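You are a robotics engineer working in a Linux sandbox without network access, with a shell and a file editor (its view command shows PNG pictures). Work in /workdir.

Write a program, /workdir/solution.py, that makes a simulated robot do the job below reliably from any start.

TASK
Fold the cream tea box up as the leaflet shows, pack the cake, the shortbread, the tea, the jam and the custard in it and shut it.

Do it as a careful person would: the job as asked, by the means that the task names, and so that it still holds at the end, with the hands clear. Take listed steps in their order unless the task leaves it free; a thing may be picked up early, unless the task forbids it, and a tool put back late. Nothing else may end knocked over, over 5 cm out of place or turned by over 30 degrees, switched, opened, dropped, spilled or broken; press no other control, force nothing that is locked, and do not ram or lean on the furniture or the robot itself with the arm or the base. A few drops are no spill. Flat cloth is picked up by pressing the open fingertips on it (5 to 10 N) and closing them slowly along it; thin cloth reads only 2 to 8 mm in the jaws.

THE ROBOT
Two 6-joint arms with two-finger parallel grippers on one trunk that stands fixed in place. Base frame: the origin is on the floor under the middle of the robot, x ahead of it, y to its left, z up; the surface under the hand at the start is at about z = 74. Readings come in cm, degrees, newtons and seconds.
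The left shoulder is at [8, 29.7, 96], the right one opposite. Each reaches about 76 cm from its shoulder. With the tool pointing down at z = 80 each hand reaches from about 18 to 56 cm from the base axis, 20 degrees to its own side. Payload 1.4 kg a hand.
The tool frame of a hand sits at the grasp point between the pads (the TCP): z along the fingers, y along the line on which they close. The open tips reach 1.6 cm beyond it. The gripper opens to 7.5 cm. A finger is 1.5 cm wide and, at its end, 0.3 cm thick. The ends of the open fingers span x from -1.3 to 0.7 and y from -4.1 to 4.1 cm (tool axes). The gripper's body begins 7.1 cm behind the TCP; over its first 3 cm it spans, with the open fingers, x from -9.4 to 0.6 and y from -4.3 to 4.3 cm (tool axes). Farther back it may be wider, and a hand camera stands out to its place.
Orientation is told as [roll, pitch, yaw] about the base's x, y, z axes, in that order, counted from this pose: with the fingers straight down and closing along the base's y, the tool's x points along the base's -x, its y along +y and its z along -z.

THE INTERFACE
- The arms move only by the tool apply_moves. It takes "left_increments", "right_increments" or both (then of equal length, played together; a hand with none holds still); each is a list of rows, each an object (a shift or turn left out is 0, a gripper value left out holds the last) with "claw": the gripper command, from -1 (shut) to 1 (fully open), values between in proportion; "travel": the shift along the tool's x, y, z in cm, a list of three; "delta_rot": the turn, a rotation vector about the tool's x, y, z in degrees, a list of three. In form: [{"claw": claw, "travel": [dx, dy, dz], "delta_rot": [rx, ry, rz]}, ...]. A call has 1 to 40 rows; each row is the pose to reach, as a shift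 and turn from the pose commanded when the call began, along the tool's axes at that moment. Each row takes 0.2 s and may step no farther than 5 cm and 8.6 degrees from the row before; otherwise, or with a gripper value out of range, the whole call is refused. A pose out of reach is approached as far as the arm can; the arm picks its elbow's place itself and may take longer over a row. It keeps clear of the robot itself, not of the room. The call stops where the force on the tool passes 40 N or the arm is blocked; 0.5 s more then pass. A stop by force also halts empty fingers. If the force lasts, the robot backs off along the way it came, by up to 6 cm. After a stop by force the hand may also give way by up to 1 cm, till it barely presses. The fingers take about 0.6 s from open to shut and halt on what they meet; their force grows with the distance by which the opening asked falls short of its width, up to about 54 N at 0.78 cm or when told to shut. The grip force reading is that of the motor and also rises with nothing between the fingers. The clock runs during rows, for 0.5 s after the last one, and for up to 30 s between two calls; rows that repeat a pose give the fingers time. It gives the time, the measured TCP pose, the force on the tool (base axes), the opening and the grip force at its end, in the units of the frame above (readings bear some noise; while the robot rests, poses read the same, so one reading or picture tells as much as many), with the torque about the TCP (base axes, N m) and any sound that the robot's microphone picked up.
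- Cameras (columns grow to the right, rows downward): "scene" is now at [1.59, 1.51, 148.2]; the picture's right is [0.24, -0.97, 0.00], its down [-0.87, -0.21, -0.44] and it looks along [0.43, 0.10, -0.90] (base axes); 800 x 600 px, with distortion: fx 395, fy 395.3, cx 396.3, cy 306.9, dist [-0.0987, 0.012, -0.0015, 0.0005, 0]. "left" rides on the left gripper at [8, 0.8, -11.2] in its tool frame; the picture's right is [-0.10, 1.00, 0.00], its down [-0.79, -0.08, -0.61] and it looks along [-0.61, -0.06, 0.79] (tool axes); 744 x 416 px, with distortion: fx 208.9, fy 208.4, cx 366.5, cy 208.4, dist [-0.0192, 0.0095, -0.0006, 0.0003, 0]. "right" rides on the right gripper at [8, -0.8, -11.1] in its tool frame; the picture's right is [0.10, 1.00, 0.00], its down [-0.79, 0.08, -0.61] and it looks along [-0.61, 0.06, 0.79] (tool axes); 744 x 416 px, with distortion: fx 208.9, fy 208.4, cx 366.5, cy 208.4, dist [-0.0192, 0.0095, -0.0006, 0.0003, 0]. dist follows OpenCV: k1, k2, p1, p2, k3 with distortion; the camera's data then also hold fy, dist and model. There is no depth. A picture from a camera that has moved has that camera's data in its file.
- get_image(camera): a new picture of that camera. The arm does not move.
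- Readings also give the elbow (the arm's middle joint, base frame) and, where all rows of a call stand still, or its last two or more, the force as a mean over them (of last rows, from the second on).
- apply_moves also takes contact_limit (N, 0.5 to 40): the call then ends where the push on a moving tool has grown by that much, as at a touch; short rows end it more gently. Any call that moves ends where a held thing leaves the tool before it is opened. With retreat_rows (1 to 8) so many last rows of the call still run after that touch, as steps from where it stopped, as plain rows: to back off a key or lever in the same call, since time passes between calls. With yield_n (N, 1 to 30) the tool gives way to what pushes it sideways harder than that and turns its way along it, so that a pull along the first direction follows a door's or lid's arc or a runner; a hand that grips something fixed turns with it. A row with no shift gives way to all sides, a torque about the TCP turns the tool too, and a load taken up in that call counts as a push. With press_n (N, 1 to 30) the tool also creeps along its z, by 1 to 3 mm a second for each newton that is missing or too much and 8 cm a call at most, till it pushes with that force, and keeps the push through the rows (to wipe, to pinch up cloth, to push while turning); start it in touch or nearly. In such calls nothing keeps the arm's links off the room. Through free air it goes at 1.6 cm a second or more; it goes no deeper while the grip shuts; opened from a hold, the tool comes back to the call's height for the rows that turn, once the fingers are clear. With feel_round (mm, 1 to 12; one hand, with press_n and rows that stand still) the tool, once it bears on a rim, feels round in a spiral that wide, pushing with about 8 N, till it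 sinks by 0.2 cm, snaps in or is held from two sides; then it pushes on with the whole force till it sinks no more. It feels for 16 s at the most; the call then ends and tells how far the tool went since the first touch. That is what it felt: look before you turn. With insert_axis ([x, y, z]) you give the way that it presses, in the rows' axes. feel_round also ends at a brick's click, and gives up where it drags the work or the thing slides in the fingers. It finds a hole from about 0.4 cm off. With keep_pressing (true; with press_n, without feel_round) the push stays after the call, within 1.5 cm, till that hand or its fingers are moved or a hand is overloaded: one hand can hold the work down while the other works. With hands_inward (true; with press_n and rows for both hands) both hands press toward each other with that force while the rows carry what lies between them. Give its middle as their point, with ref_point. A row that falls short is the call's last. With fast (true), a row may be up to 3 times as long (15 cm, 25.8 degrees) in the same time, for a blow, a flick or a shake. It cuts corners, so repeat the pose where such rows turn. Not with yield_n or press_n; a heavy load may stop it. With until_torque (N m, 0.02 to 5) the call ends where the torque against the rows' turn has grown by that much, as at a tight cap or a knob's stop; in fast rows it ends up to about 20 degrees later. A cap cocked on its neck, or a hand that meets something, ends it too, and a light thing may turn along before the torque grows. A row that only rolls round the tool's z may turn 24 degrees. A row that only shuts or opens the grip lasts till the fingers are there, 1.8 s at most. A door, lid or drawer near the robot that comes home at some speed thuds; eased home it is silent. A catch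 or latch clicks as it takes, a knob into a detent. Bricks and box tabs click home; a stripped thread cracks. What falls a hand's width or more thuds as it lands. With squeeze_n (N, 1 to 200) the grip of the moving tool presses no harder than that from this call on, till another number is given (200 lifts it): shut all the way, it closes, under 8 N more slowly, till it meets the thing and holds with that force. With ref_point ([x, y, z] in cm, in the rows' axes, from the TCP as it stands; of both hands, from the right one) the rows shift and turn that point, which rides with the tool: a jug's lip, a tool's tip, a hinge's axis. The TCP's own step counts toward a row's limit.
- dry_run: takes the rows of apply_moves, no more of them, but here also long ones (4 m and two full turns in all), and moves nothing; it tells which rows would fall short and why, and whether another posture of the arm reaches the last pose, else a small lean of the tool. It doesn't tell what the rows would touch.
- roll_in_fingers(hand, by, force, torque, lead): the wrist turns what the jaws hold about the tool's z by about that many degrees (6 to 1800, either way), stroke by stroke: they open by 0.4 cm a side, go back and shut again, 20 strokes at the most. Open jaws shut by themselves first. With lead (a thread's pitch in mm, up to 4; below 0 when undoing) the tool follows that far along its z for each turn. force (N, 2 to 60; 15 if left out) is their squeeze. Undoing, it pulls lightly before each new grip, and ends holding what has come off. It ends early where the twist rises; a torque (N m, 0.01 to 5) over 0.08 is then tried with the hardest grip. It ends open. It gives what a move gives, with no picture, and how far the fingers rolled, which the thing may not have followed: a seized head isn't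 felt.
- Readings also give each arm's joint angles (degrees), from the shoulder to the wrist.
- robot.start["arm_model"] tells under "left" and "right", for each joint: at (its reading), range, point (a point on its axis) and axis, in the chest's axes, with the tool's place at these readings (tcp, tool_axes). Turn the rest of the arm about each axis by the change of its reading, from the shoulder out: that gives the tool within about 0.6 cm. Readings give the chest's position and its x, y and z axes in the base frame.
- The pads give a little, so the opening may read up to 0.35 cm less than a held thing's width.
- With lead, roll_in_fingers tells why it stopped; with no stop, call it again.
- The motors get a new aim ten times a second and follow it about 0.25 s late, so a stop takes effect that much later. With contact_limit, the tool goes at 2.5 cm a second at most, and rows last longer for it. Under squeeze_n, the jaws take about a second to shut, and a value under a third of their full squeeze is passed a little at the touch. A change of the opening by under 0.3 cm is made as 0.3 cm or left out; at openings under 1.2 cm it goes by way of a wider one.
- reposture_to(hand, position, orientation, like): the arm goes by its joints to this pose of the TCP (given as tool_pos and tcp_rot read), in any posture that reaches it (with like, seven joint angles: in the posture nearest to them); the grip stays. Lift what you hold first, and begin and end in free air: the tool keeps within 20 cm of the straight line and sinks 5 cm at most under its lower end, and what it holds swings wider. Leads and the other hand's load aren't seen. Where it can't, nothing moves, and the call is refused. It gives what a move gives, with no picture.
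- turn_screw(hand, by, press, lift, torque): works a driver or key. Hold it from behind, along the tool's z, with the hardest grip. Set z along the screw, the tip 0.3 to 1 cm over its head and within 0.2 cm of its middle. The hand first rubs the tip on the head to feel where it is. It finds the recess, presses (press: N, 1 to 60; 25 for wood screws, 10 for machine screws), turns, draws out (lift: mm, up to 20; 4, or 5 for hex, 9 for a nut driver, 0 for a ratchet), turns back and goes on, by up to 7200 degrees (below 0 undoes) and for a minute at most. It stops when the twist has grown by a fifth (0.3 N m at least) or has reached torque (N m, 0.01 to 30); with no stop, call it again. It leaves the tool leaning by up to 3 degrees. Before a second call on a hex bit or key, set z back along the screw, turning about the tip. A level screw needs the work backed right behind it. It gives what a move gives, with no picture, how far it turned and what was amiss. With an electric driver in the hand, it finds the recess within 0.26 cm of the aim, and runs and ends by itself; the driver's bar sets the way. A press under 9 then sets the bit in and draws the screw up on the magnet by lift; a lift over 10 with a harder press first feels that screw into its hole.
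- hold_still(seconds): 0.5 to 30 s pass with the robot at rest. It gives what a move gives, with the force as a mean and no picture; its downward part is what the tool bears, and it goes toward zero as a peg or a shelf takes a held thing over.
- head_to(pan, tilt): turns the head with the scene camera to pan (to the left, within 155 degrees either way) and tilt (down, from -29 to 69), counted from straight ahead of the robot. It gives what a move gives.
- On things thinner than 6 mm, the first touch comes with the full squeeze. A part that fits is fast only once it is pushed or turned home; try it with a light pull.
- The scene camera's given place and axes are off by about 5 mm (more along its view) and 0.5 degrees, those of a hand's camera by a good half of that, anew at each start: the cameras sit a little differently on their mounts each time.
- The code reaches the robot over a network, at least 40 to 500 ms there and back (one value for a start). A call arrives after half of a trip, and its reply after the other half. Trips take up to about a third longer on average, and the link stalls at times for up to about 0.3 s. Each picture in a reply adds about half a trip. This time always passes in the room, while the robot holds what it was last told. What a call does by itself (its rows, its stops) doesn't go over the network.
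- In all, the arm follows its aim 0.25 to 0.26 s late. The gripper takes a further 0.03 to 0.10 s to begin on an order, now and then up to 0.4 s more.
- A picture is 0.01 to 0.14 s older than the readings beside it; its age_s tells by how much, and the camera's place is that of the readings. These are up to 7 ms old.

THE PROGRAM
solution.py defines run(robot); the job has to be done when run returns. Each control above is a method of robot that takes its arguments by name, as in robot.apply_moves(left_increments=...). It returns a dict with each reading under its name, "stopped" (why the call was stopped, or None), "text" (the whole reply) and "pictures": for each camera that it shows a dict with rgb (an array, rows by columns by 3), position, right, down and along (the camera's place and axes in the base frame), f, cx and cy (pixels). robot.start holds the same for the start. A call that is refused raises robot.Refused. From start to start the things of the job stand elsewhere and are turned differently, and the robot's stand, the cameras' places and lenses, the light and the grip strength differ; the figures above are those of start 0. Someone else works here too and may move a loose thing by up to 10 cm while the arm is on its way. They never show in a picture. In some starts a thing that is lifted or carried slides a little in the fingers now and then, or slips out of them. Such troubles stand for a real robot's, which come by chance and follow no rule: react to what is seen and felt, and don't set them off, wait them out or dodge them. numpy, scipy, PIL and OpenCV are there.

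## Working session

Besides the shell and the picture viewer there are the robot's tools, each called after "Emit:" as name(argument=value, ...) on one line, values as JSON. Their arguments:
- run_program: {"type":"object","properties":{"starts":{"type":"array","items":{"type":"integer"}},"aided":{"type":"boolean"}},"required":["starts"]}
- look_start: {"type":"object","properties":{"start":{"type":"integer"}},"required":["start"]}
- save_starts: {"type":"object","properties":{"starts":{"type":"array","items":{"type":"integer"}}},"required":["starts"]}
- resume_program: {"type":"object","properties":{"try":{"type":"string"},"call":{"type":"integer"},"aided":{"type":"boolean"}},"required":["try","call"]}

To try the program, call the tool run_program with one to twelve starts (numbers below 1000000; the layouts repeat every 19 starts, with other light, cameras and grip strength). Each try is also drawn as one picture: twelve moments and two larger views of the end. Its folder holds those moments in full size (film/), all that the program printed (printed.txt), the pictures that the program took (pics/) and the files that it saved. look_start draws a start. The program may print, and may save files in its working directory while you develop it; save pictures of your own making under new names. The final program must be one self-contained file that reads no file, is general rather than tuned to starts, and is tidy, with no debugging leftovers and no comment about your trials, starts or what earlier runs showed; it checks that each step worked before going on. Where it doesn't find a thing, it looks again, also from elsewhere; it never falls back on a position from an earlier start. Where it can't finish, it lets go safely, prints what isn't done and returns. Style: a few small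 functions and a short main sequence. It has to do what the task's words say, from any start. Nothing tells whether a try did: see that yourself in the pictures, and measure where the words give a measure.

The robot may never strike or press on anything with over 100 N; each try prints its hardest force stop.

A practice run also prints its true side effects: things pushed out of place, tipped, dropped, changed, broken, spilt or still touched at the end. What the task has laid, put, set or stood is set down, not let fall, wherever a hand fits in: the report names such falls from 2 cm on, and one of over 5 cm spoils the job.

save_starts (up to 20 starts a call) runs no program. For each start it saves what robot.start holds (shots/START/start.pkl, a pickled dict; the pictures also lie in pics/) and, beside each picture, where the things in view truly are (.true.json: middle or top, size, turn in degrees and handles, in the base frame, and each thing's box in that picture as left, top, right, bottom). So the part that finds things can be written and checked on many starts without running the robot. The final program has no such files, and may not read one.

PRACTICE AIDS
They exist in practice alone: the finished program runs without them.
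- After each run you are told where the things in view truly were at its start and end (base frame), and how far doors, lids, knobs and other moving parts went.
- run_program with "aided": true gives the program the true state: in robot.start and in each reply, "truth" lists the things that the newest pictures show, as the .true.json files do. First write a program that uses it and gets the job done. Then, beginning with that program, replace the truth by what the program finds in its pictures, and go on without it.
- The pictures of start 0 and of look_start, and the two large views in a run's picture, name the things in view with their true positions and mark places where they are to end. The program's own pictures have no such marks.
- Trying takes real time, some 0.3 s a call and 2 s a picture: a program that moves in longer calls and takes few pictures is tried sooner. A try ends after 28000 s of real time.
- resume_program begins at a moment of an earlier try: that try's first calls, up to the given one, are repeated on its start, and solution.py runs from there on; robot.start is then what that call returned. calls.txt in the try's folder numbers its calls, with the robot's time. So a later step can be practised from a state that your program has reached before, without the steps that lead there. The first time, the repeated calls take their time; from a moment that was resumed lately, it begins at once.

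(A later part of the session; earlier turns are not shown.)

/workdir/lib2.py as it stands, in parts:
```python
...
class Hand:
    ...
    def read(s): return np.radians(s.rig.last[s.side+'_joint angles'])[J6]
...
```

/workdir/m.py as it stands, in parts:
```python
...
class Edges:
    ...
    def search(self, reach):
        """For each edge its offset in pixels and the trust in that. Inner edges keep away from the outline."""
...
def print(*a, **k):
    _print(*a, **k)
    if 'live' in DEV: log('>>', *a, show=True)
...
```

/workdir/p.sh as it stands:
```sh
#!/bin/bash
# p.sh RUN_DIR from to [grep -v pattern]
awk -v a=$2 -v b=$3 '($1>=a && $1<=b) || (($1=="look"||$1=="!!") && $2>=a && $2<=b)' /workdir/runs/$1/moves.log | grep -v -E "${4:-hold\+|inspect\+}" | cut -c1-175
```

```bash
cd /workdir; ./p.sh 077_start18 518 580 | grep -E "pry\+1[1246]|look" | grep -v " 1\.[34]\] tips"; echo; ./p.sh 077_start18 689 740 | grep -E "pry\+1[1246]|look" | grep -v " 1\.[34]\] tips"; echo;  ./p.sh 077_start9 400 440 | grep -E "pry\+1[1246]|look" | grep -v " 1\.[34]\] tips"
```

```text
 look 518 0.70 [38.9 -0.7 2.] err [-0.1 -0.9 -1.7]
526 pry+11 r aim [-2. -30.3 0.2] tips [-2. -26.6 -0.1] [-1.9 -34.1 -0.3] F [-1. 2. 19.] w 7.49 0.0 |
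527 pry+12 r aim [-2. -30. 0.2] tips [-2. -27. -0.1] [-1.9 -33.3 -0.3] F [0. -1. 18.] w 6.22 8.4 |
528 pry+14 r aim [-2. -29.2 2.] tips [-1.9 -27.4 0.1] [-1.9 -30.3 2.] F [-3. 1. 13.] w 3.55 0.1 | flap:2
529 pry+16 r aim [-2. -30.3 0.2] tips [-1.9 -27.5 -0.1] [-2. -35. -0.2] F [-3. -3. 18.] w 7.44 0.1 |
 look 533 0.85 [38.9 -0.8 2.] err [-0. -0.8 -1.7] flap:2/4
537 pry+11 r aim [-2. -30.3 0.2] tips [-2. -26.7 -0.1] [-2. -34.1 -0.3] F [-0. -0. 18.] w 7.46 0.2 |
538 pry+12 r aim [-2. -30. 0.2] tips [-2. -27. -0.1] [-2. -33.2 -0.3] F [-1. -2. 18.] w 6.19 2.4 |
539 pry+14 r aim [-2. -29.3 1.9] tips [-2. -27.7 0.1] [-2. -30.2 1.8] F [-2. -1. 12.] w 3.02 0.0 |
540 pry+16 r aim [-2. -30.3 0.2] tips [-2. -27.8 -0.1] [-2.1 -35.3 -0.] F [-1. -2. 17.] w 7.44 0.2 |
 look 544 0.86 [38.9 -0.8 2.] err [-0. -0.9 -1.7] flap:2/4
547 pry+11 r aim [-2. -30.3 0.2] tips [-2. -26.6 -0.1] [-2. -34. -0.3] F [2. -1. 19.] w 7.44 0.0 |
548 pry+12 r aim [-2. -30. 0.2] tips [-2. -27. -0.1] [-2. -33.2 -0.4] F [0. -1. 20.] w 6.22 3.9 |
549 pry+14 r aim [-2. -29.3 1.9] tips [-2. -27.7 0.1] [-2. -30.2 1.7] F [-1. -0. 12.] w 2.98 0.1 |
550 pry+16 r aim [-2. -30.3 0.2] tips [-1.9 -27.8 -0.1] [-2. -35.3 0.] F [-2. -3. 18.] w 7.46 0.0 |
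 look 554 0.86 [38.9 -0.8 2.] err [-0. -0.9 -1.7] flap:3/5
556 pry+11 r aim [-2. -30.3 0.2] tips [-2.1 -26.6 -0.1] [-2.1 -34. -0.3] F [1. -1. 17.] w 7.46 0.1 |
557 pry+12 r aim [-2. -30. 0.2] tips [-2.1 -27. -0.1] [-2.1 -33.2 -0.3] F [-0. -2. 19.] w 6.24 8.6 | [38.9 -0.9 2.] flap:3
558 pry+14 r aim [-2. -29.3 1.9] tips [-2.1 -27.6 0.1] [-2.1 -29.8 1.5] F [-1. 1. 13.] w 2.64 0.0 |
559 pry+16 r aim [-2. -30.3 0.2] tips [-2.1 -27.7 -0.1] [-2.1 -35.2 -0.] F [-2. -3. 17.] w 7.46 0.1 |
 look 563 0.85 [38.9 -0.9 2.] err [-0.1 -0.9 -1.7] flap:4/7
567 pry+11 r aim [-2. -30.3 0.2] tips [-2.3 -26.7 -0.1] [-2.2 -34.1 -0.4] F [-2. -1. 19.] w 7.49 0.1 |
568 pry+12 r aim [-2. -30. 0.2] tips [-2.3 -27. -0.1] [-2.2 -33.1 -0.4] F [-2. -2. 21.] w 6.14 3.4 |
569 pry+14 r aim [-2. -29.3 1.8] tips [-2.3 -27.8 0.1] [-2.3 -30.3 1.6] F [-1. -0. 14.] w 3.0 0.2 |
570 pry+16 r aim [-2. -30.3 0.2] tips [-2.2 -27.8 -0.1] [-2.3 -35.2 -0.] F [-2. -3. 18.] w 7.46 0.1 |
 look 574 0.85 [38.9 -0.9 2.] err [-0.1 -0.9 -1.7] flap:4/7
577 pry+11 r aim [-2. -30.3 0.2] tips [-2. -26.6 -0.1] [-2. -34.1 -0.3] F [-1. 1. 19.] w 7.49 0.1 |
578 pry+12 r aim [-2. -30. 0.2] tips [-2. -26.9 -0.1] [-2. -33.2 -0.4] F [-1. -2. 20.] w 6.29 11.5 | flap:5
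579 pry+14 r aim [-2. -29.3 1.8] tips [-2. -28.4 0.1] [-2. -32.1 2.4] F [0. -3. 12.] w 4.37 3.4 | flap:40
580 pry+16 r aim [-2. -30.3 0.2] tips [-2. -28.8 -0.1] [-2.1 -36.2 0.3] F [-2. -4. 20.] w 7.42 0.0 | flap:13

 look 689 0.73 [36.4 0.6 1.] err [-0. -0.9 -1.5]
699 pry+11 r aim [10.7 -24.3 0.2] tips [6.8 -24.3 -0.2] [14.3 -24.3 -0.4] F [-0. 0. 20.] w 7.49 0.0 |
700 pry+12 r aim [10.4 -24.3 0.2] tips [7.1 -24.3 -0.1] [13.5 -24.2 -0.3] F [4. 1. 16.] w 6.36 10.3 |
701 pry+14 r aim [9.6 -24.3 2.] tips [7.1 -24.3 0.1] [9.4 -24.3 1.6] F [-1. 0. 12.] w 2.74 0.0 |
702 pry+16 r aim [10.7 -24.3 0.2] tips [7.3 -24.3 -0.2] [14.8 -24.3 -0.3] F [-1. 1. 18.] w 7.46 0.1 |
 look 706 0.81 [36.4 0.5 1.] err [-0. -0.8 -1.5] LW:0?/2
713 pry+11 r aim [10.7 -24.3 0.2] tips [6.9 -24. -0.2] [14.3 -24. -0.5] F [-0. 0. 20.] w 7.46 0.1 |
714 pry+12 r aim [10.4 -24.3 0.2] tips [7. -24. -0.1] [13.3 -24. -0.3] F [4. 1. 16.] w 6.26 5.3 |
715 pry+14 r aim [9.6 -24.3 2.] tips [7.5 -24.1 0.1] [9.4 -24.1 1.3] F [1. -0. 11.] w 2.33 0.1 |
716 pry+16 r aim [10.8 -24.3 0.2] tips [7.7 -24.1 -0.1] [15.2 -24.1 -0.2] F [-1. 1. 16.] w 7.49 0.1 |
 look 720 0.82 [36.2 1. 0.] err [0. -0.9 -0.7] LW:0?/3
722 pry+11 r aim [10.7 -24.3 0.2] tips [6.8 -24. -0.2] [14.3 -24. -0.5] F [-0. 1. 19.] w 7.49 0.0 |
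723 pry+12 r aim [10.4 -24.3 0.2] tips [7.1 -24. -0.1] [13.5 -24. -0.3] F [4. 2. 16.] w 6.43 14.2 | [36.2 1. 1.]
724 pry+14 r aim [9.7 -24.3 1.9] tips [7.1 -24.1 0.1] [9.9 -24.1 1.9] F [-1. 1. 12.] w 3.43 0.0 | LW:5
725 pry+16 r aim [10.8 -24.3 0.2] tips [7.2 -24.2 -0.1] [14.7 -24.1 -0.3] F [-1. 2. 17.] w 7.46 0.1 |
 look 729 0.80 [36.2 1. 1.] err [0. -0.9 -1.7] LW:5?/8
733 pry+11 r aim [10.7 -24.3 0.2] tips [6.7 -24.4 -0.2] [14.2 -24.4 -0.5] F [2. 2. 18.] w 7.46 0.2 |
734 pry+12 r aim [10.4 -24.3 0.2] tips [7.2 -24.4 -0.1] [13.5 -24.4 -0.3] F [4. 0. 14.] w 6.22 8.2 | LW:9
735 pry+14 r aim [9.7 -24.3 1.8] tips [8.9 -24.3 0.2] [12.2 -24.3 2.4] F [9. -1. 4.] w 3.94 4.5 | [36.2 1. 0.] LW:44
736 pry+16 r aim [10.8 -24.3 0.2] tips [8.6 -24.4 -0.1] [16. -24.4 0.] F [1. 0. 16.] w 7.46 0.0 | LW:19
 look 740 0.80 [36.2 1. 0.] err [0. -0.9 -1.] LW:19?/16

 look 419 0.71 [38. -3.3 -1.] err [0.5 0.7 0.7]
 look 437 0.70 [38.5 -2.1 -1.] err [0.5 0.7 0.6]
```

```bash
cd /workdir; ./p.sh 077_start11 430 490 | grep -v -E "scoop|press|seat" | cut -c1-170 | head -48; echo;  ./p.sh 077_start17 424 480 | grep -v -E "scoop|press|seat" | cut -c1-170 | head -34
```

```text
 look 430 0.90 [39.5 -10.3 2.] err [-0.7 -0.2 -0.1] RFE:89?/91
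 look 445 0.62 [39.5 -10.3 2.] err [-0.8 -0.3 -0.] front:50/52 top:28/19 inner:5/12
447 roll_front+17 l aim [-0. 15.2 8.2] tips [0.1 18.4 8.5] [0. 12.4 8.5] F [-6. 4. -0.] w 6.02 0.1 | front:53
448 roll_front+17 l aim [-0. 13.1 8.9] tips [0.1 16.3 8.9] [0.1 10.3 8.9] F [-5. 5. 0.] w 6.02 0.1 | front:63 top:31
449 roll_front+17 l aim [-0. 10.9 9.] tips [0. 14. 8.9] [0. 8. 8.8] F [-6. 6. -1.] w 6.02 0.1 | front:77
450 roll_front+25 l aim [-0. 9.7 8.5] tips [-0.2 12.9 8.4] [-0.1 6.9 8.4] F [-5. 6. 2.] w 6.02 0.0 | front:81 top:38 inner:8
451 roll_front+25 l aim [-0. 8.7 7.9] tips [-0.2 11.6 7.8] [-0.1 5.5 7.8] F [-5. 7. 1.] w 6.02 0.1 | front:90 top:40
452 roll_front+25 l aim [-0. 7.8 6.9] tips [-0.1 11. 7.2] [-0.1 5. 7.2] F [-5. 7. 3.] w 6.02 0.1 | top:49 inner:11
453 roll_front+25 l aim [-0. 7.3 5.8] tips [-0.1 10.5 6.] [-0.1 4.4 5.9] F [-6. 8. 4.] w 6.02 0.0 | top:66 inner:14
454 roll_front+25 l aim [-0. 6.8 4.6] tips [-0.1 9.8 5.1] [-0.1 4.4 5.1] F [-4. 7. 7.] w 5.38 0.1 | top:73 inner:22
455 roll_front+25 l aim [-0. 6.8 3.6] tips [-0.1 8.8 3.3] [-0.1 4.1 3.3] F [0. 1. 6.] w 4.73 0.0 | top:97
 !! 456 roll_front+25 stopped in row 1 (left hand): the held thing left the tool
457 roll_front+25 l aim [-0. 6.8 2.8] tips [0.1 8.4 2.7] [0.1 4.7 2.7] F [-5. 5. 7.] w 3.61 5.4 | inner:31
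458 roll_front+25 l aim [-0. 7.2 2.2] tips [0.1 8.3 2.6] [0.1 5.6 2.6] F [4. -4. 6.] w 2.66 5.5 | inner:47
459 lock_tabs+5 l aim [-0. 7.8 1.9] tips [0.1 8.4 2.4] [0.1 6.4 2.4] F [4. -4. 4.] w 1.99 5.3 | inner:60
460 lock_tabs+5 l aim [-0. 7.8 1.9] tips [0.2 8.4 2.4] [0.2 6.4 2.4] F [3. -2. 4.] w 1.93 13.2 | LFE:90
461 lock_tabs+5 l aim [-0. 7.8 2.] tips [0.2 8.4 2.4] [0.2 6.5 2.4] F [6. -4. 5.] w 1.88 25.9 | inner:63
462 lock_tabs+5 l aim [-0. 7.8 2.2] tips [0.2 8.4 2.5] [0.1 6.5 2.5] F [-3. 3. 2.] w 1.85 33.4 | top:95 inner:65
463 lock_tabs+5 l aim [-0. 7.8 2.4] tips [0.2 8.4 2.5] [0.2 6.6 2.6] F [-3. 4. 1.] w 1.79 44.6 | top:93 inner:68
464 lock_tabs+5 l aim [-0. 7.8 2.6] tips [0.1 8.3 2.6] [0.1 6.5 2.7] F [-3. 4. 0.] w 1.74 40.9 | TILT 1 z 74.2 top:90 inner:72
465 release_front+3 l aim [0.1 7.4 2.7] tips [0. 8. 3.5] [0. 6.6 3.5] F [-6. 8. 2.] w 1.46 58.3 | TILT 4 z 74.7 front:89 top:81 inner:86 back:4
466 release_front+4 r aim [-2.3 -7. 0.3] tips [-2.1 -6.9 0.2] F [1. -3. 19.] w 0.0 45.4 | TILT 4 z 74.7 top:81 inner:87
467 release_front+8 l aim [-0. 5.6 8.2] tips [0.2 9.1 7.8] [0.2 2.1 7.9] F [1. -1. -1.] w 7.0 0.1 | front:52 top:57 inner:46 back:0
 look 472 0.70 [39.5 -10.2 2.] err [-0.7 -0.3 -0.3] front:52/49 top:57/64 inner:46/45 RS:90/97
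474 roll_front+21 l aim [-0. 11.8 5.7] tips [0.2 14.4 3.1] [0.2 9.1 8.2] F [3. -1. -0.] w 7.28 0.0 |
475 roll_front+21 l aim [-0. 11.8 5.7] tips [0.2 14.3 3.2] [0.1 9.1 8.2] F [-2. 1. -1.] w 7.28 0.0 |
476 roll_front+22 l aim [-0. 7.2 6.4] tips [0.1 10.2 4.1] [0.1 4.9 9.1] F [-4. 3. 1.] w 7.28 0.4 | front:64
477 roll_front+22 l aim [-0. 5.9 6.7] tips [0. 8.9 4.4] [0.1 3.5 9.3] F [-5. 5. 2.] w 7.31 0.7 | front:81
478 roll_front+25 l aim [-0. 6.3 4.4] tips [0. 8.5 3.5] [0. 3.7 4.4] F [-6. 6. 1.] w 4.87 0.6 | front:84 top:63 inner:49
479 roll_front+25 l aim [-0. 6.5 3.5] tips [-0. 8.4 3.3] [-0. 4.1 3.3] F [-6. 7. 1.] w 4.26 0.5 | front:88 top:70 inner:54
480 roll_front+25 l aim [-0. 6.8 2.8] tips [0. 8.6 2.9] [0. 5. 2.9] F [4. -3. 3.] w 3.61 1.0 | top:77 inner:60
481 roll_front+25 l aim [-0. 7.2 2.2] tips [-0.2 8.5 2.] [-0.2 5.8 2.] F [6. -6. 2.] w 2.66 1.4 | top:86 inner:69
482 lock_tabs+5 l aim [-0. 7.8 1.9] tips [-0.2 8.4 1.9] [-0.2 6.5 1.9] F [5. -5. 0.] w 1.88 8.8 | inner:79
483 lock_tabs+5 l aim [-0. 7.8 1.9] tips [-0.2 8.4 1.9] [-0.2 6.6 1.9] F [5. -4. 1.] w 1.82 14.0 | front:89 top:84 inner:81
484 lock_tabs+5 l aim [-0. 7.8 2.] tips [-0.3 8.4 1.9] [-0.3 6.8 1.9] F [-0. 2. 0.] w 1.51 25.4 | front:90 top:75 inner:94
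485 lock_tabs+5 l aim [-0. 7.8 2.2] tips [-0.4 8.3 2.1] [-0.4 7.4 2.1] F [-1. 1. -3.] w 0.87 33.5 | TILT 1 z 74.3 top:70 inner:110
486 lock_tabs+10 l aim [-0. 7.8 0.5] tips [-0.3 8.4 1.5] [-0.3 7.5 1.5] F [3. -2. 17.] w 0.9 19.1 | top:72 inner:108
 !! 487 lock_tabs+10 heard: click, click
487 lock_tabs+10 l aim [-0. 7.8 0.5] tips [-0.4 8.4 1.3] [-0.4 7.5 1.3] F [2. -1. 22.] w 0.9 16.9 | top:80 inner:100
488 release_front+3 l aim [-0.4 8. 1.3] tips [-0.3 8.3 1.7] [-0.3 7.4 1.7] F [6. -5. 0.] w 0.9 17.2 | front:90
489 release_front+4 r aim [-2.3 -7.1 0.3] tips [-2.1 -7. 0.1] F [1. -2. 18.] w 0.0 45.6 |
490 release_front+8 l aim [-0. 5.6 8.2] tips [-0.1 8.8 7.9] [-0.1 1.7 8.2] F [1. -1. -2.] w 7.03 0.0 | inner:99

 look 424 0.89 [37.9 -11.9 -1.] err [0.8 1. 2.2] RFE:87?/89
 look 439 0.82 [37.9 -11.8 -1.] err [0.8 0.8 2.2] front:50/51 top:26/20 inner:3/6
441 roll_front+16 l aim [-0. 17.9 8.5] tips [0.2 20.8 8.6] [0.3 14.8 8.6] F [-5. 3. -1.] w 6.04 0.1 | RFE:87
442 roll_front+16 l aim [-0. 17.9 8.5] tips [0. 20.8 8.7] [0. 14.8 8.6] F [-1. 1. 2.] w 6.04 0.0 |
443 roll_front+17 l aim [-0. 15.7 8.] tips [0.2 18.8 8.3] [0.2 12.8 8.3] F [-5. 5. 0.] w 6.03 0.1 | front:53
444 roll_front+17 l aim [-0. 13.3 8.9] tips [0.1 16.4 8.9] [0.1 10.4 8.9] F [-4. 5. -0.] w 6.03 0.0 | front:65 top:30
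445 roll_front+17 l aim [-0. 10.9 8.9] tips [-0.1 14.2 8.9] [-0.1 8.2 8.9] F [-5. 7. 0.] w 6.03 0.0 | front:78 RFE:89
446 roll_front+25 l aim [-0. 9.7 8.5] tips [-0.3 12.9 8.3] [-0.3 6.9 8.2] F [-5. 6. 1.] w 6.03 0.1 | front:86 top:34 inner:4
447 roll_front+25 l aim [-0. 8.7 7.8] tips [-0.3 12. 7.8] [-0.3 6. 7.7] F [-6. 8. 1.] w 6.02 0.1 | front:90 top:40 inner:6
448 roll_front+25 l aim [-0. 7.8 6.9] tips [-0.2 11.3 7.1] [-0.2 5.3 7.1] F [-6. 9. 3.] w 6.01 0.0 | top:52 inner:10
449 roll_front+25 l aim [-0. 7.3 5.8] tips [-0.2 10.9 6.1] [-0.2 4.8 6.] F [-6. 10. 4.] w 6.01 0.1 | top:70
450 roll_front+25 l aim [-0. 6.8 4.6] tips [-0. 8.7 4.9] [-0. 3.3 5.] F [-5. 6. 3.] w 5.4 0.0 | top:85
451 roll_front+25 l aim [-0. 6.8 3.6] tips [0.3 8.4 3.6] [0.3 3.6 3.7] F [1. -1. 6.] w 4.8 0.0 | top:96 inner:14
452 roll_front+25 l aim [-0. 6.8 2.8] tips [0.3 8.4 3.] [0.3 4.5 3.] F [-1. -0. 7.] w 3.85 4.8 | inner:27
453 roll_front+25 l aim [-0. 7.2 2.2] tips [0.2 8.3 2.4] [0.2 5.3 2.4] F [2. -2. 6.] w 3.06 2.9 | top:98 inner:44
454 lock_tabs+5 l aim [-0. 7.8 1.8] tips [0.3 8.4 2.] [0.3 6.2 2.] F [5. -6. 3.] w 2.17 7.9 | inner:61 LFE:90
455 lock_tabs+5 l aim [-0. 7.8 1.8] tips [0.2 8.4 1.9] [0.2 6.3 2.] F [2. -1. 1.] w 2.11 15.3 |
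456 lock_tabs+5 l aim [-0. 7.8 1.9] tips [0.2 8.4 2.] [0.2 6.4 2.1] F [3. -2. 1.] w 1.98 27.4 | top:93 inner:68
457 lock_tabs+5 l aim [-0. 7.8 2.1] tips [0.2 8.4 2.1] [0.2 6.5 2.1] F [0. 1. 0.] w 1.9 28.9 | top:90 inner:72
458 lock_tabs+5 l aim [-0. 7.8 2.3] tips [0.1 8.2 2.5] [0.1 6.6 2.5] F [1. 1. 1.] w 1.6 39.5 | TILT 1 z 74.3 front:89 top:81 inner:86
459 lock_tabs+5 l aim [-0. 7.8 2.5] tips [0.2 8.3 2.5] [0.2 6.7 2.5] F [-0. 1. -1.] w 1.53 35.9 | TILT 1 z 74.4 top:79 inner:90
460 release_front+3 l aim [0.2 7.5 2.5] tips [0.1 8.1 3.] [0.1 6.9 3.] F [-7. 8. 2.] w 1.16 49.4 | TILT 4 z 74.7 front:90 top:71 inner:103 back:4
461 release_front+4 r aim [-2.2 -7.3 0.3] tips [-2.8 -6.9 0.2] F [1. -3. 18.] w 0.0 41.5 | TILT 4 z 74.7 inner:104
462 release_front+8 l aim [-0. 5.6 8.1] tips [0.1 8.7 8.5] [0.2 1.7 8.6] F [-3. 4. -2.] w 6.96 0.0 | top:70 inner:104 back:0
 look 465 0.86 [37.9 -11.8 -1.] err [0.7 1. 2.] front:90/90 top:70/83 inner:104/55
 look 478 0.78 [37.9 -11.8 -1.] err [0.7 1.1 1.9] front:52/53 top:54/68 inner:62/48 RS:90/98
480 roll_front+21 l aim [-0. 11.6 5.9] tips [0.2 14.1 3.4] [0.2 8.7 8.6] F [0. 1. 2.] w 7.47 0.1 | front:52 top:54 inner:62
```

```bash
cd /workdir; cat > t29.py <<'EOF'
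"""lock_tabs statistics"""
import sys,glob,re
for d in sorted(sum([glob.glob(f'runs/{int(r):03d}_start*') for r in sys.argv[1:]],[])):
    L=open(d+'/moves.log').read().split('\n'); out=[]; top=inner=0; prev=''
    for l in L:
        for k,v in re.findall(r' (top|inner):(-?\d+)(?![\d/?])',l):
            if k=='top': top=v
            else: inner=v
        if re.match(r'\d+ lock_tabs',l):
            w,g=re.search(r' w (\S+) (\S+)',l).groups()
            if 'lock_tabs' not in prev: out.append('|')
            out.append(f"{float(w):.1f}@{float(g):.0f}({top}/{inner})" if 'lock_tabs+10' not in l else f'v({top}/{inner})')
        if re.match(r'\d+ ',l): prev=l
    print(d[5:],*out)
EOF
python3 t29.py 76 77
```

```text
076_start12 | 2.2@7(97/60) 2.1@16(97/62) 2.0@27(94/68) 1.9@30(91/71) 1.6@40(80/88) 0.9@50(70/109) v(80/100)
076_start13 | 2.2@11(98/61) 2.1@16(96/63) 2.0@26(91/71) 1.9@29(87/76) 1.6@40(79/88) 0.9@34(74/107) v(75/105) v(75/105) v(77/104)
076_start14 | 2.2@8(98/62) 2.2@14(98/62) 2.0@27(92/69) 1.9@32(86/78) 1.4@31(74/98) 0.9@50(74/106) v(81/99)
076_start15
076_start16 | 0.3@9(2/2) | 2.2@6(98/63) 2.2@14(96/63) 1.9@27(85/79) 1.0@30(70/109) 0.9@56(71/109) v(80/100)
076_start19
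076_start20 | 2.2@6(98/61) 2.1@15(98/62) 1.9@29(93/69) 1.9@27(93/71) 1.6@45(81/86) 1.5@39(78/91) | 3.0@6(84/77) 2.3@15(80/75) 1.6@26(74/71) 1.5@30(72/71) 0.7@33(62/62) v(82/102) v(83/101) v(84/101) | 1.6@7(76/94) 0.9@20(70/110) v(75/106) v(81/100)
076_start23 | 2.2@9(98/62) 2.1@14(98/62) 2.0@26(93/69) 1.9@27(89/74) 1.5@41(77/92) 1.4@34(74/98)
077_start10 | 2.5@5(98/60) 2.4@14(96/64) 1.6@26(74/97) 0.9@30(71/110) v(80/100)
077_start11 | 2.0@5(97/60) 1.9@13(97/60) 1.9@26(97/63) 1.9@33(95/65) 1.8@45(93/68) 1.7@41(90/72) | 1.9@9(86/79) 1.8@14(84/81) 1.5@25(75/94) 0.9@34(70/110) v(72/108) v(80/100)
077_start15 | 2.4@6(98/62) 2.3@15(96/64) 1.9@26(84/80) 0.9@34(71/109) v(74/106) v(81/99)
077_start17 | 2.2@8(98/61) 2.1@15(98/61) 2.0@27(93/68) 1.9@29(90/72) 1.6@40(81/86) 1.5@36(79/90) | 1.6@5(75/95) 0.9@9(70/110) v(80/100)
077_start18 | 2.2@6(98/62) 2.1@14(98/62) 2.0@28(92/70) 1.8@30(86/78) 0.8@42(69/111) v(69/111) v(69/111) v(70/110) | 0.9@12(70/110) v(78/102) v(81/100)
077_start19 | 2.3@8(98/62) 2.2@14(96/64) 1.9@27(86/78) 1.8@29(80/86) 0.9@40(72/108) v(79/101) v(80/100)
077_start23 | 2.2@8(98/62) 2.1@14(98/64) 2.0@28(92/69) 1.8@28(86/78) 1.5@39(76/94) 1.3@33(74/98)
077_start9 | 2.4@5(98/60) 2.2@18(96/65) 1.9@27(87/78) 1.7@28(80/88) 0.9@50(75/106) v(80/100)
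```

```bash
cd /workdir; ./p.sh 077_start18 412 477 | grep -v -E "scoop|press|roll_front\+(16|17|25)" | cut -c1-170 | head -44
```

```text
419 lock_tabs+5 l aim [-0. 7.8 1.8] tips [0.2 8.2 1.9] [0.2 6.1 1.9] F [5. -7. 3.] w 2.16 6.3 | inner:62
420 lock_tabs+5 l aim [-0. 7.8 1.8] tips [0.3 8.3 1.9] [0.3 6.2 1.9] F [5. -6. 2.] w 2.11 13.8 | front:89
421 lock_tabs+5 l aim [-0. 7.8 1.9] tips [0.2 8.3 1.8] [0.2 6.3 1.9] F [3. -4. 0.] w 1.97 27.7 | top:92 inner:70
422 lock_tabs+5 l aim [-0. 7.8 2.1] tips [0.2 8.3 2.] [0.2 6.4 2.] F [-3. 1. 0.] w 1.82 30.1 | top:86 inner:78
423 lock_tabs+5 l aim [-0. 7.8 2.3] tips [0.2 8.1 2.2] [0.2 7.3 2.2] F [0. -3. -2.] w 0.84 42.3 | front:90 top:69 inner:111
424 lock_tabs+10 l aim [-0. 7.8 0.4] tips [0.2 8.2 1.8] [0.2 7.4 1.8] F [2. -4. 20.] w 0.84 41.7 | top:69
425 lock_tabs+10 l aim [-0. 7.8 0.4] tips [0.1 8.3 1.6] [0.1 7.4 1.6] F [-1. -2. 25.] w 0.84 41.7 |
426 lock_tabs+10 l aim [-0. 7.8 0.4] tips [-0.2 8.5 1.2] [-0.2 7.7 1.2] F [-1. 0. 30.] w 0.84 42.0 | top:70 inner:110
427 release_front+3 l aim [-0.2 8.1 1.2] tips [0.2 8.1 2.] [0.2 7.2 2.] F [6. -5. 2.] w 0.91 19.4 |
428 release_front+4 r aim [-2.4 -7.1 0.3] tips [-2.6 -7. -0.1] F [-1. -2. 20.] w 0.0 43.3 |
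429 release_front+8 l aim [-0. 5.6 8.2] tips [0.2 9.1 8.] [0.3 2.1 8.2] F [2. -2. -2.] w 7.01 0.0 | inner:109
 look 434 0.74 [38.9 -10. 2.] err [-0.2 -0.8 -1.5] front:90/89 top:70/83 inner:109/56
436 seat_tabs+3 l aim [-0. 7.6 6.8] tips [0.9 7.3 6.6] [-0.6 7.4 6.6] F [1. -2. 1.] w 1.49 0.1 | [38.9 -10. 2.] inner:108
437 seat_tabs+3 l aim [-0. 7.6 6.8] tips [0.8 7.6 6.5] [-0.7 7.6 6.5] F [4. -3. 0.] w 1.49 0.0 |
438 seat_tabs+3 l aim [-0. 7.6 6.8] tips [0.5 7.9 6.6] [-0.9 7.9 6.6] F [-4. 4. -1.] w 1.49 0.0 |
439 seat_tabs+3 l aim [-0. 7.6 6.8] tips [0.8 7.6 7.] [-0.7 7.6 7.] F [-3. 3. -1.] w 1.49 0.1 |
440 seat_tabs+5 l aim [-0. 7.6 5.6] tips [0.6 7.6 5.6] [-0.9 7.6 5.6] F [-1. -0. 7.] w 1.49 0.0 |
441 seat_tabs+5 l aim [-0. 7.6 5.6] tips [0.6 7.7 5.4] [-0.9 7.7 5.4] F [-1. 0. 13.] w 1.49 0.1 | inner:108
442 seat_tabs+5 l aim [-0. 7.6 5.6] tips [0.5 7.7 5.4] [-1. 7.7 5.4] F [-1. 1. 20.] w 1.49 0.1 |
443 seat_tabs+5 l aim [-0. 7.6 5.6] tips [0.4 7.9 5.1] [-1.1 7.9 5.2] F [0. -2. 26.] w 1.49 0.1 |
444 seat_tabs+6 l aim [-0. 7.6 10.] tips [1. 7.4 9.9] [-0.5 7.4 9.9] F [0. 0. -2.] w 1.49 0.1 |
 look 447 0.73 [38.9 -10. 2.] err [-0.2 -0.8 -1.6] front:90/90 top:70/78 inner:108/101
449 roll_front+21 l aim [-0. 9.2 6.7] tips [0.1 11.8 4.1] [0.1 6.4 9.3] F [-2. 1. 1.] w 7.49 0.0 | inner:107
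450 roll_front+22 l aim [0. 5.8 6.7] tips [0.4 8.4 4.6] [0.3 3. 9.9] F [-4. 3. 1.] w 7.49 0.1 |
451 roll_front+22 l aim [-0. 5.9 6.7] tips [0. 8.6 4.1] [0. 3.1 9.2] F [-4. 3. 1.] w 7.49 0.0 |
454 lock_tabs+5 l aim [-0. 7.8 1.9] tips [-0.2 8.3 1.5] [-0.2 7.4 1.5] F [2. -4. 0.] w 0.91 11.7 | inner:110
455 lock_tabs+10 l aim [-0. 7.8 0.5] tips [-0.2 8.2 1.2] [-0.2 7.3 1.2] F [-2. -1. 13.] w 0.91 12.2 | top:78 inner:102
 !! 456 lock_tabs+10 heard: click, click
456 lock_tabs+10 l aim [-0. 7.8 0.5] tips [-0.3 8.3 0.2] [-0.3 7.3 0.2] F [-0. -2. 15.] w 0.94 14.4 | front:90 top:81 inner:100
457 release_front+3 l aim [-0.3 7.8 0.2] tips [-0.2 8.1 0.4] [-0.2 7.2 0.4] F [7. -6. 1.] w 0.91 12.0 |
458 release_front+4 r aim [-2.3 -7.3 0.3] tips [-2.6 -7.1 -0.1] F [-0. -1. 20.] w 0.0 43.4 |
459 release_front+8 l aim [-0. 5.6 8.2] tips [0.3 8.9 7.7] [0.3 1.9 7.8] F [1. -0. -2.] w 7.01 0.1 | inner:99
 look 462 0.75 [38.9 -9.9 2.] err [-0.3 -0.8 -1.4] front:90/89 top:80/84 inner:99/56
464 seat_tabs+3 l aim [-0. 7.6 6.8] tips [1. 7.4 6.6] [-0.5 7.4 6.6] F [-5. 7. 0.] w 1.51 0.1 |
465 seat_tabs+3 l aim [-0. 7.6 6.8] tips [1. 7.5 6.6] [-0.5 7.5 6.6] F [5. -5. 1.] w 1.51 0.1 |
466 seat_tabs+3 l aim [-0. 7.6 6.8] tips [0.5 7.8 6.3] [-1. 7.8 6.3] F [6. -6. -1.] w 1.51 0.1 |
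467 seat_tabs+3 l aim [-0. 7.6 6.8] tips [0.5 7.9 6.6] [-1. 7.8 6.6] F [-1. 1. -3.] w 1.51 0.1 |
468 seat_tabs+5 l aim [-0. 7.6 5.6] tips [0.4 7.8 5.5] [-1.1 7.8 5.5] F [1. -1. 4.] w 1.51 0.1 |
469 seat_tabs+5 l aim [-0. 7.6 5.6] tips [0.3 7.8 5.3] [-1.2 7.8 5.3] F [-2. 3. 12.] w 1.51 0.0 |
470 seat_tabs+5 l aim [-0. 7.6 5.6] tips [0.3 7.8 5.1] [-1.2 7.8 5.1] F [3. -3. 21.] w 1.51 0.2 | top:86 inner:93
471 seat_tabs+5 l aim [-0. 7.6 5.6] tips [0.2 7.9 5.] [-1.3 7.9 5.] F [-1. 0. 25.] w 1.51 0.1 | top:89 inner:91
472 seat_tabs+6 l aim [-0. 7.6 10.] tips [0.9 7.3 10.3] [-0.6 7.3 10.3] F [0. 1. -2.] w 1.51 0.1 |
 look 475 0.78 [38.9 -9.9 2.] err [-0.3 -0.8 -1.5] front:90/89 top:89/78 inner:90/101
```

```bash
cd /workdir; ./p.sh 077_start23 190 216 "xxx" | cut -c1-170; for s in 9 10 11 15 17 18 19; do awk '/^#16/{f=1} f&&/pry\+11/{l=$0} f&&/pry\+12/{print l; exit}' runs/077_start$s/moves.log | cut -c1-150; done
```

```text
 look 190 0.96 [35.7 -11.3 -2.] err [0.7 0.9 1.8] top:4/7
193 hold+7 l aim [-2.5 11. 1.5] tips [-2.3 10.8 1.5] F [-4. 2. 1.] w 0.0 40.3 | [35.6 -11.5 -2.]
194 hold+7 l aim [-2.5 11. 1.5] tips [-2.1 10.8 1.5] F [-3. 1. 0.] w 0.0 40.8 |
195 hold+7 l aim [-2.5 11. 1.5] tips [-2.4 11. 1.6] F [-5. 2. 1.] w 0.0 40.8 |
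196 hold+7 l aim [-2.5 11. 0.3] tips [-3.2 11.2 -0.2] F [-1. 2. 20.] w 0.0 40.7 |
198 pry+11 r aim [11.9 -4.5 1.4] tips [8.3 -4.4 1.4] [15.7 -4.4 1.2] F [1. 0. 2.] w 7.45 0.1 |
 !! 199 pry+11 stopped in row 4 (right hand): the force on the tool passed its limit at 40 N
199 pry+11 r aim [12. -4.4 0.2] tips [8.3 -4.4 0.2] [15.8 -4.4 0.1] F [1. -0. 1.] w 7.45 0.1 |
200 let_go+7 l aim [-2.9 11.1 12.] tips [-2.8 11.8 11.5] [-2.8 10.4 12.1] F [1. 1. -2.] w 1.5 0.0 |
201 let_go+7 r aim [12. -4.4 12.] tips [8.6 -4.4 11.7] [16.1 -4.4 11.6] F [0. -0. -3.] w 7.45 0.0 |
202 inspect+2 r aim [12. -4.4 12.] tips [8.3 -4.6 11.7] [15.8 -4.5 11.5] F [0. -1. -3.] w 7.45 0.1 |
 look 206 0.88 [35.6 -11.5 -2.] err [0.7 0.9 1.9] LS:0?/0 LFE:0?/0 LBE:0/-1
207 hold+7 l aim [-2.8 11.3 12.] tips [-2.9 12. 11.6] [-2.9 10.6 12.2] F [0. 1. -1.] w 1.5 0.1 |
210 hold+7 l aim [-2.5 11. 1.5] tips [-2.2 11. 1.6] F [-3. 2. 2.] w 0.0 40.8 |
211 hold+7 l aim [-2.5 11. 1.5] tips [-2.1 10.6 1.7] F [-5. 2. 1.] w 0.0 41.2 |
212 hold+7 l aim [-2.5 11. 1.5] tips [-2.6 11.1 1.4] F [-2. 1. 2.] w 0.0 40.9 |
213 hold+7 l aim [-2.5 11. 0.3] tips [-3.2 11.1 -0.2] F [1. 1. 20.] w 0.0 40.9 |
215 pry+11 r aim [11.9 -4.5 0.2] tips [8. -4.2 0.2] [15.4 -4.3 -0.1] F [1. 0. 22.] w 7.45 0.0 |
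216 pry+12 r aim [11.6 -4.5 0.2] tips [8.2 -4.3 0.2] [14.9 -4.3 -0.1] F [4. 0. 17.] w 6.63 14.4 |
179 pry+11 r aim [11.9 -4.5 0.2] tips [8. -4.3 0.1] [15.5 -4.2 -0.2] F [-0. 1. 22.] w 7.47 0.0 |
229 pry+11 r aim [11.9 -4.5 0.2] tips [8.1 -4.3 -0.1] [15.5 -4.2 -0.3] F [3. 1. 20.] w 7.45 0.1 |
262 pry+11 r aim [11.9 -4.5 0.2] tips [8.2 -4.4 -0.] [15.6 -4.3 -0.3] F [0. -0. 20.] w 7.45 0.1 |
190 pry+11 r aim [11.9 -4.5 0.2] tips [8.1 -4.5 -0.1] [15.6 -4.4 -0.3] F [4. 1. 20.] w 7.44 0.2 |
236 pry+11 r aim [11.9 -4.5 0.2] tips [8. -4.4 0.2] [15.4 -4.4 -0.] F [0. -1. 22.] w 7.47 0.0 |
197 pry+11 r aim [11.9 -4.5 0.2] tips [7.9 -4.5 -0.2] [15.4 -4.4 -0.4] F [2. 1. 19.] w 7.49 0.0 |
205 pry+11 r aim [11.9 -4.5 0.2] tips [8.1 -4.4 -0.1] [15.5 -4.3 -0.3] F [-2. -0. 20.] w 7.49 0.1 |
```

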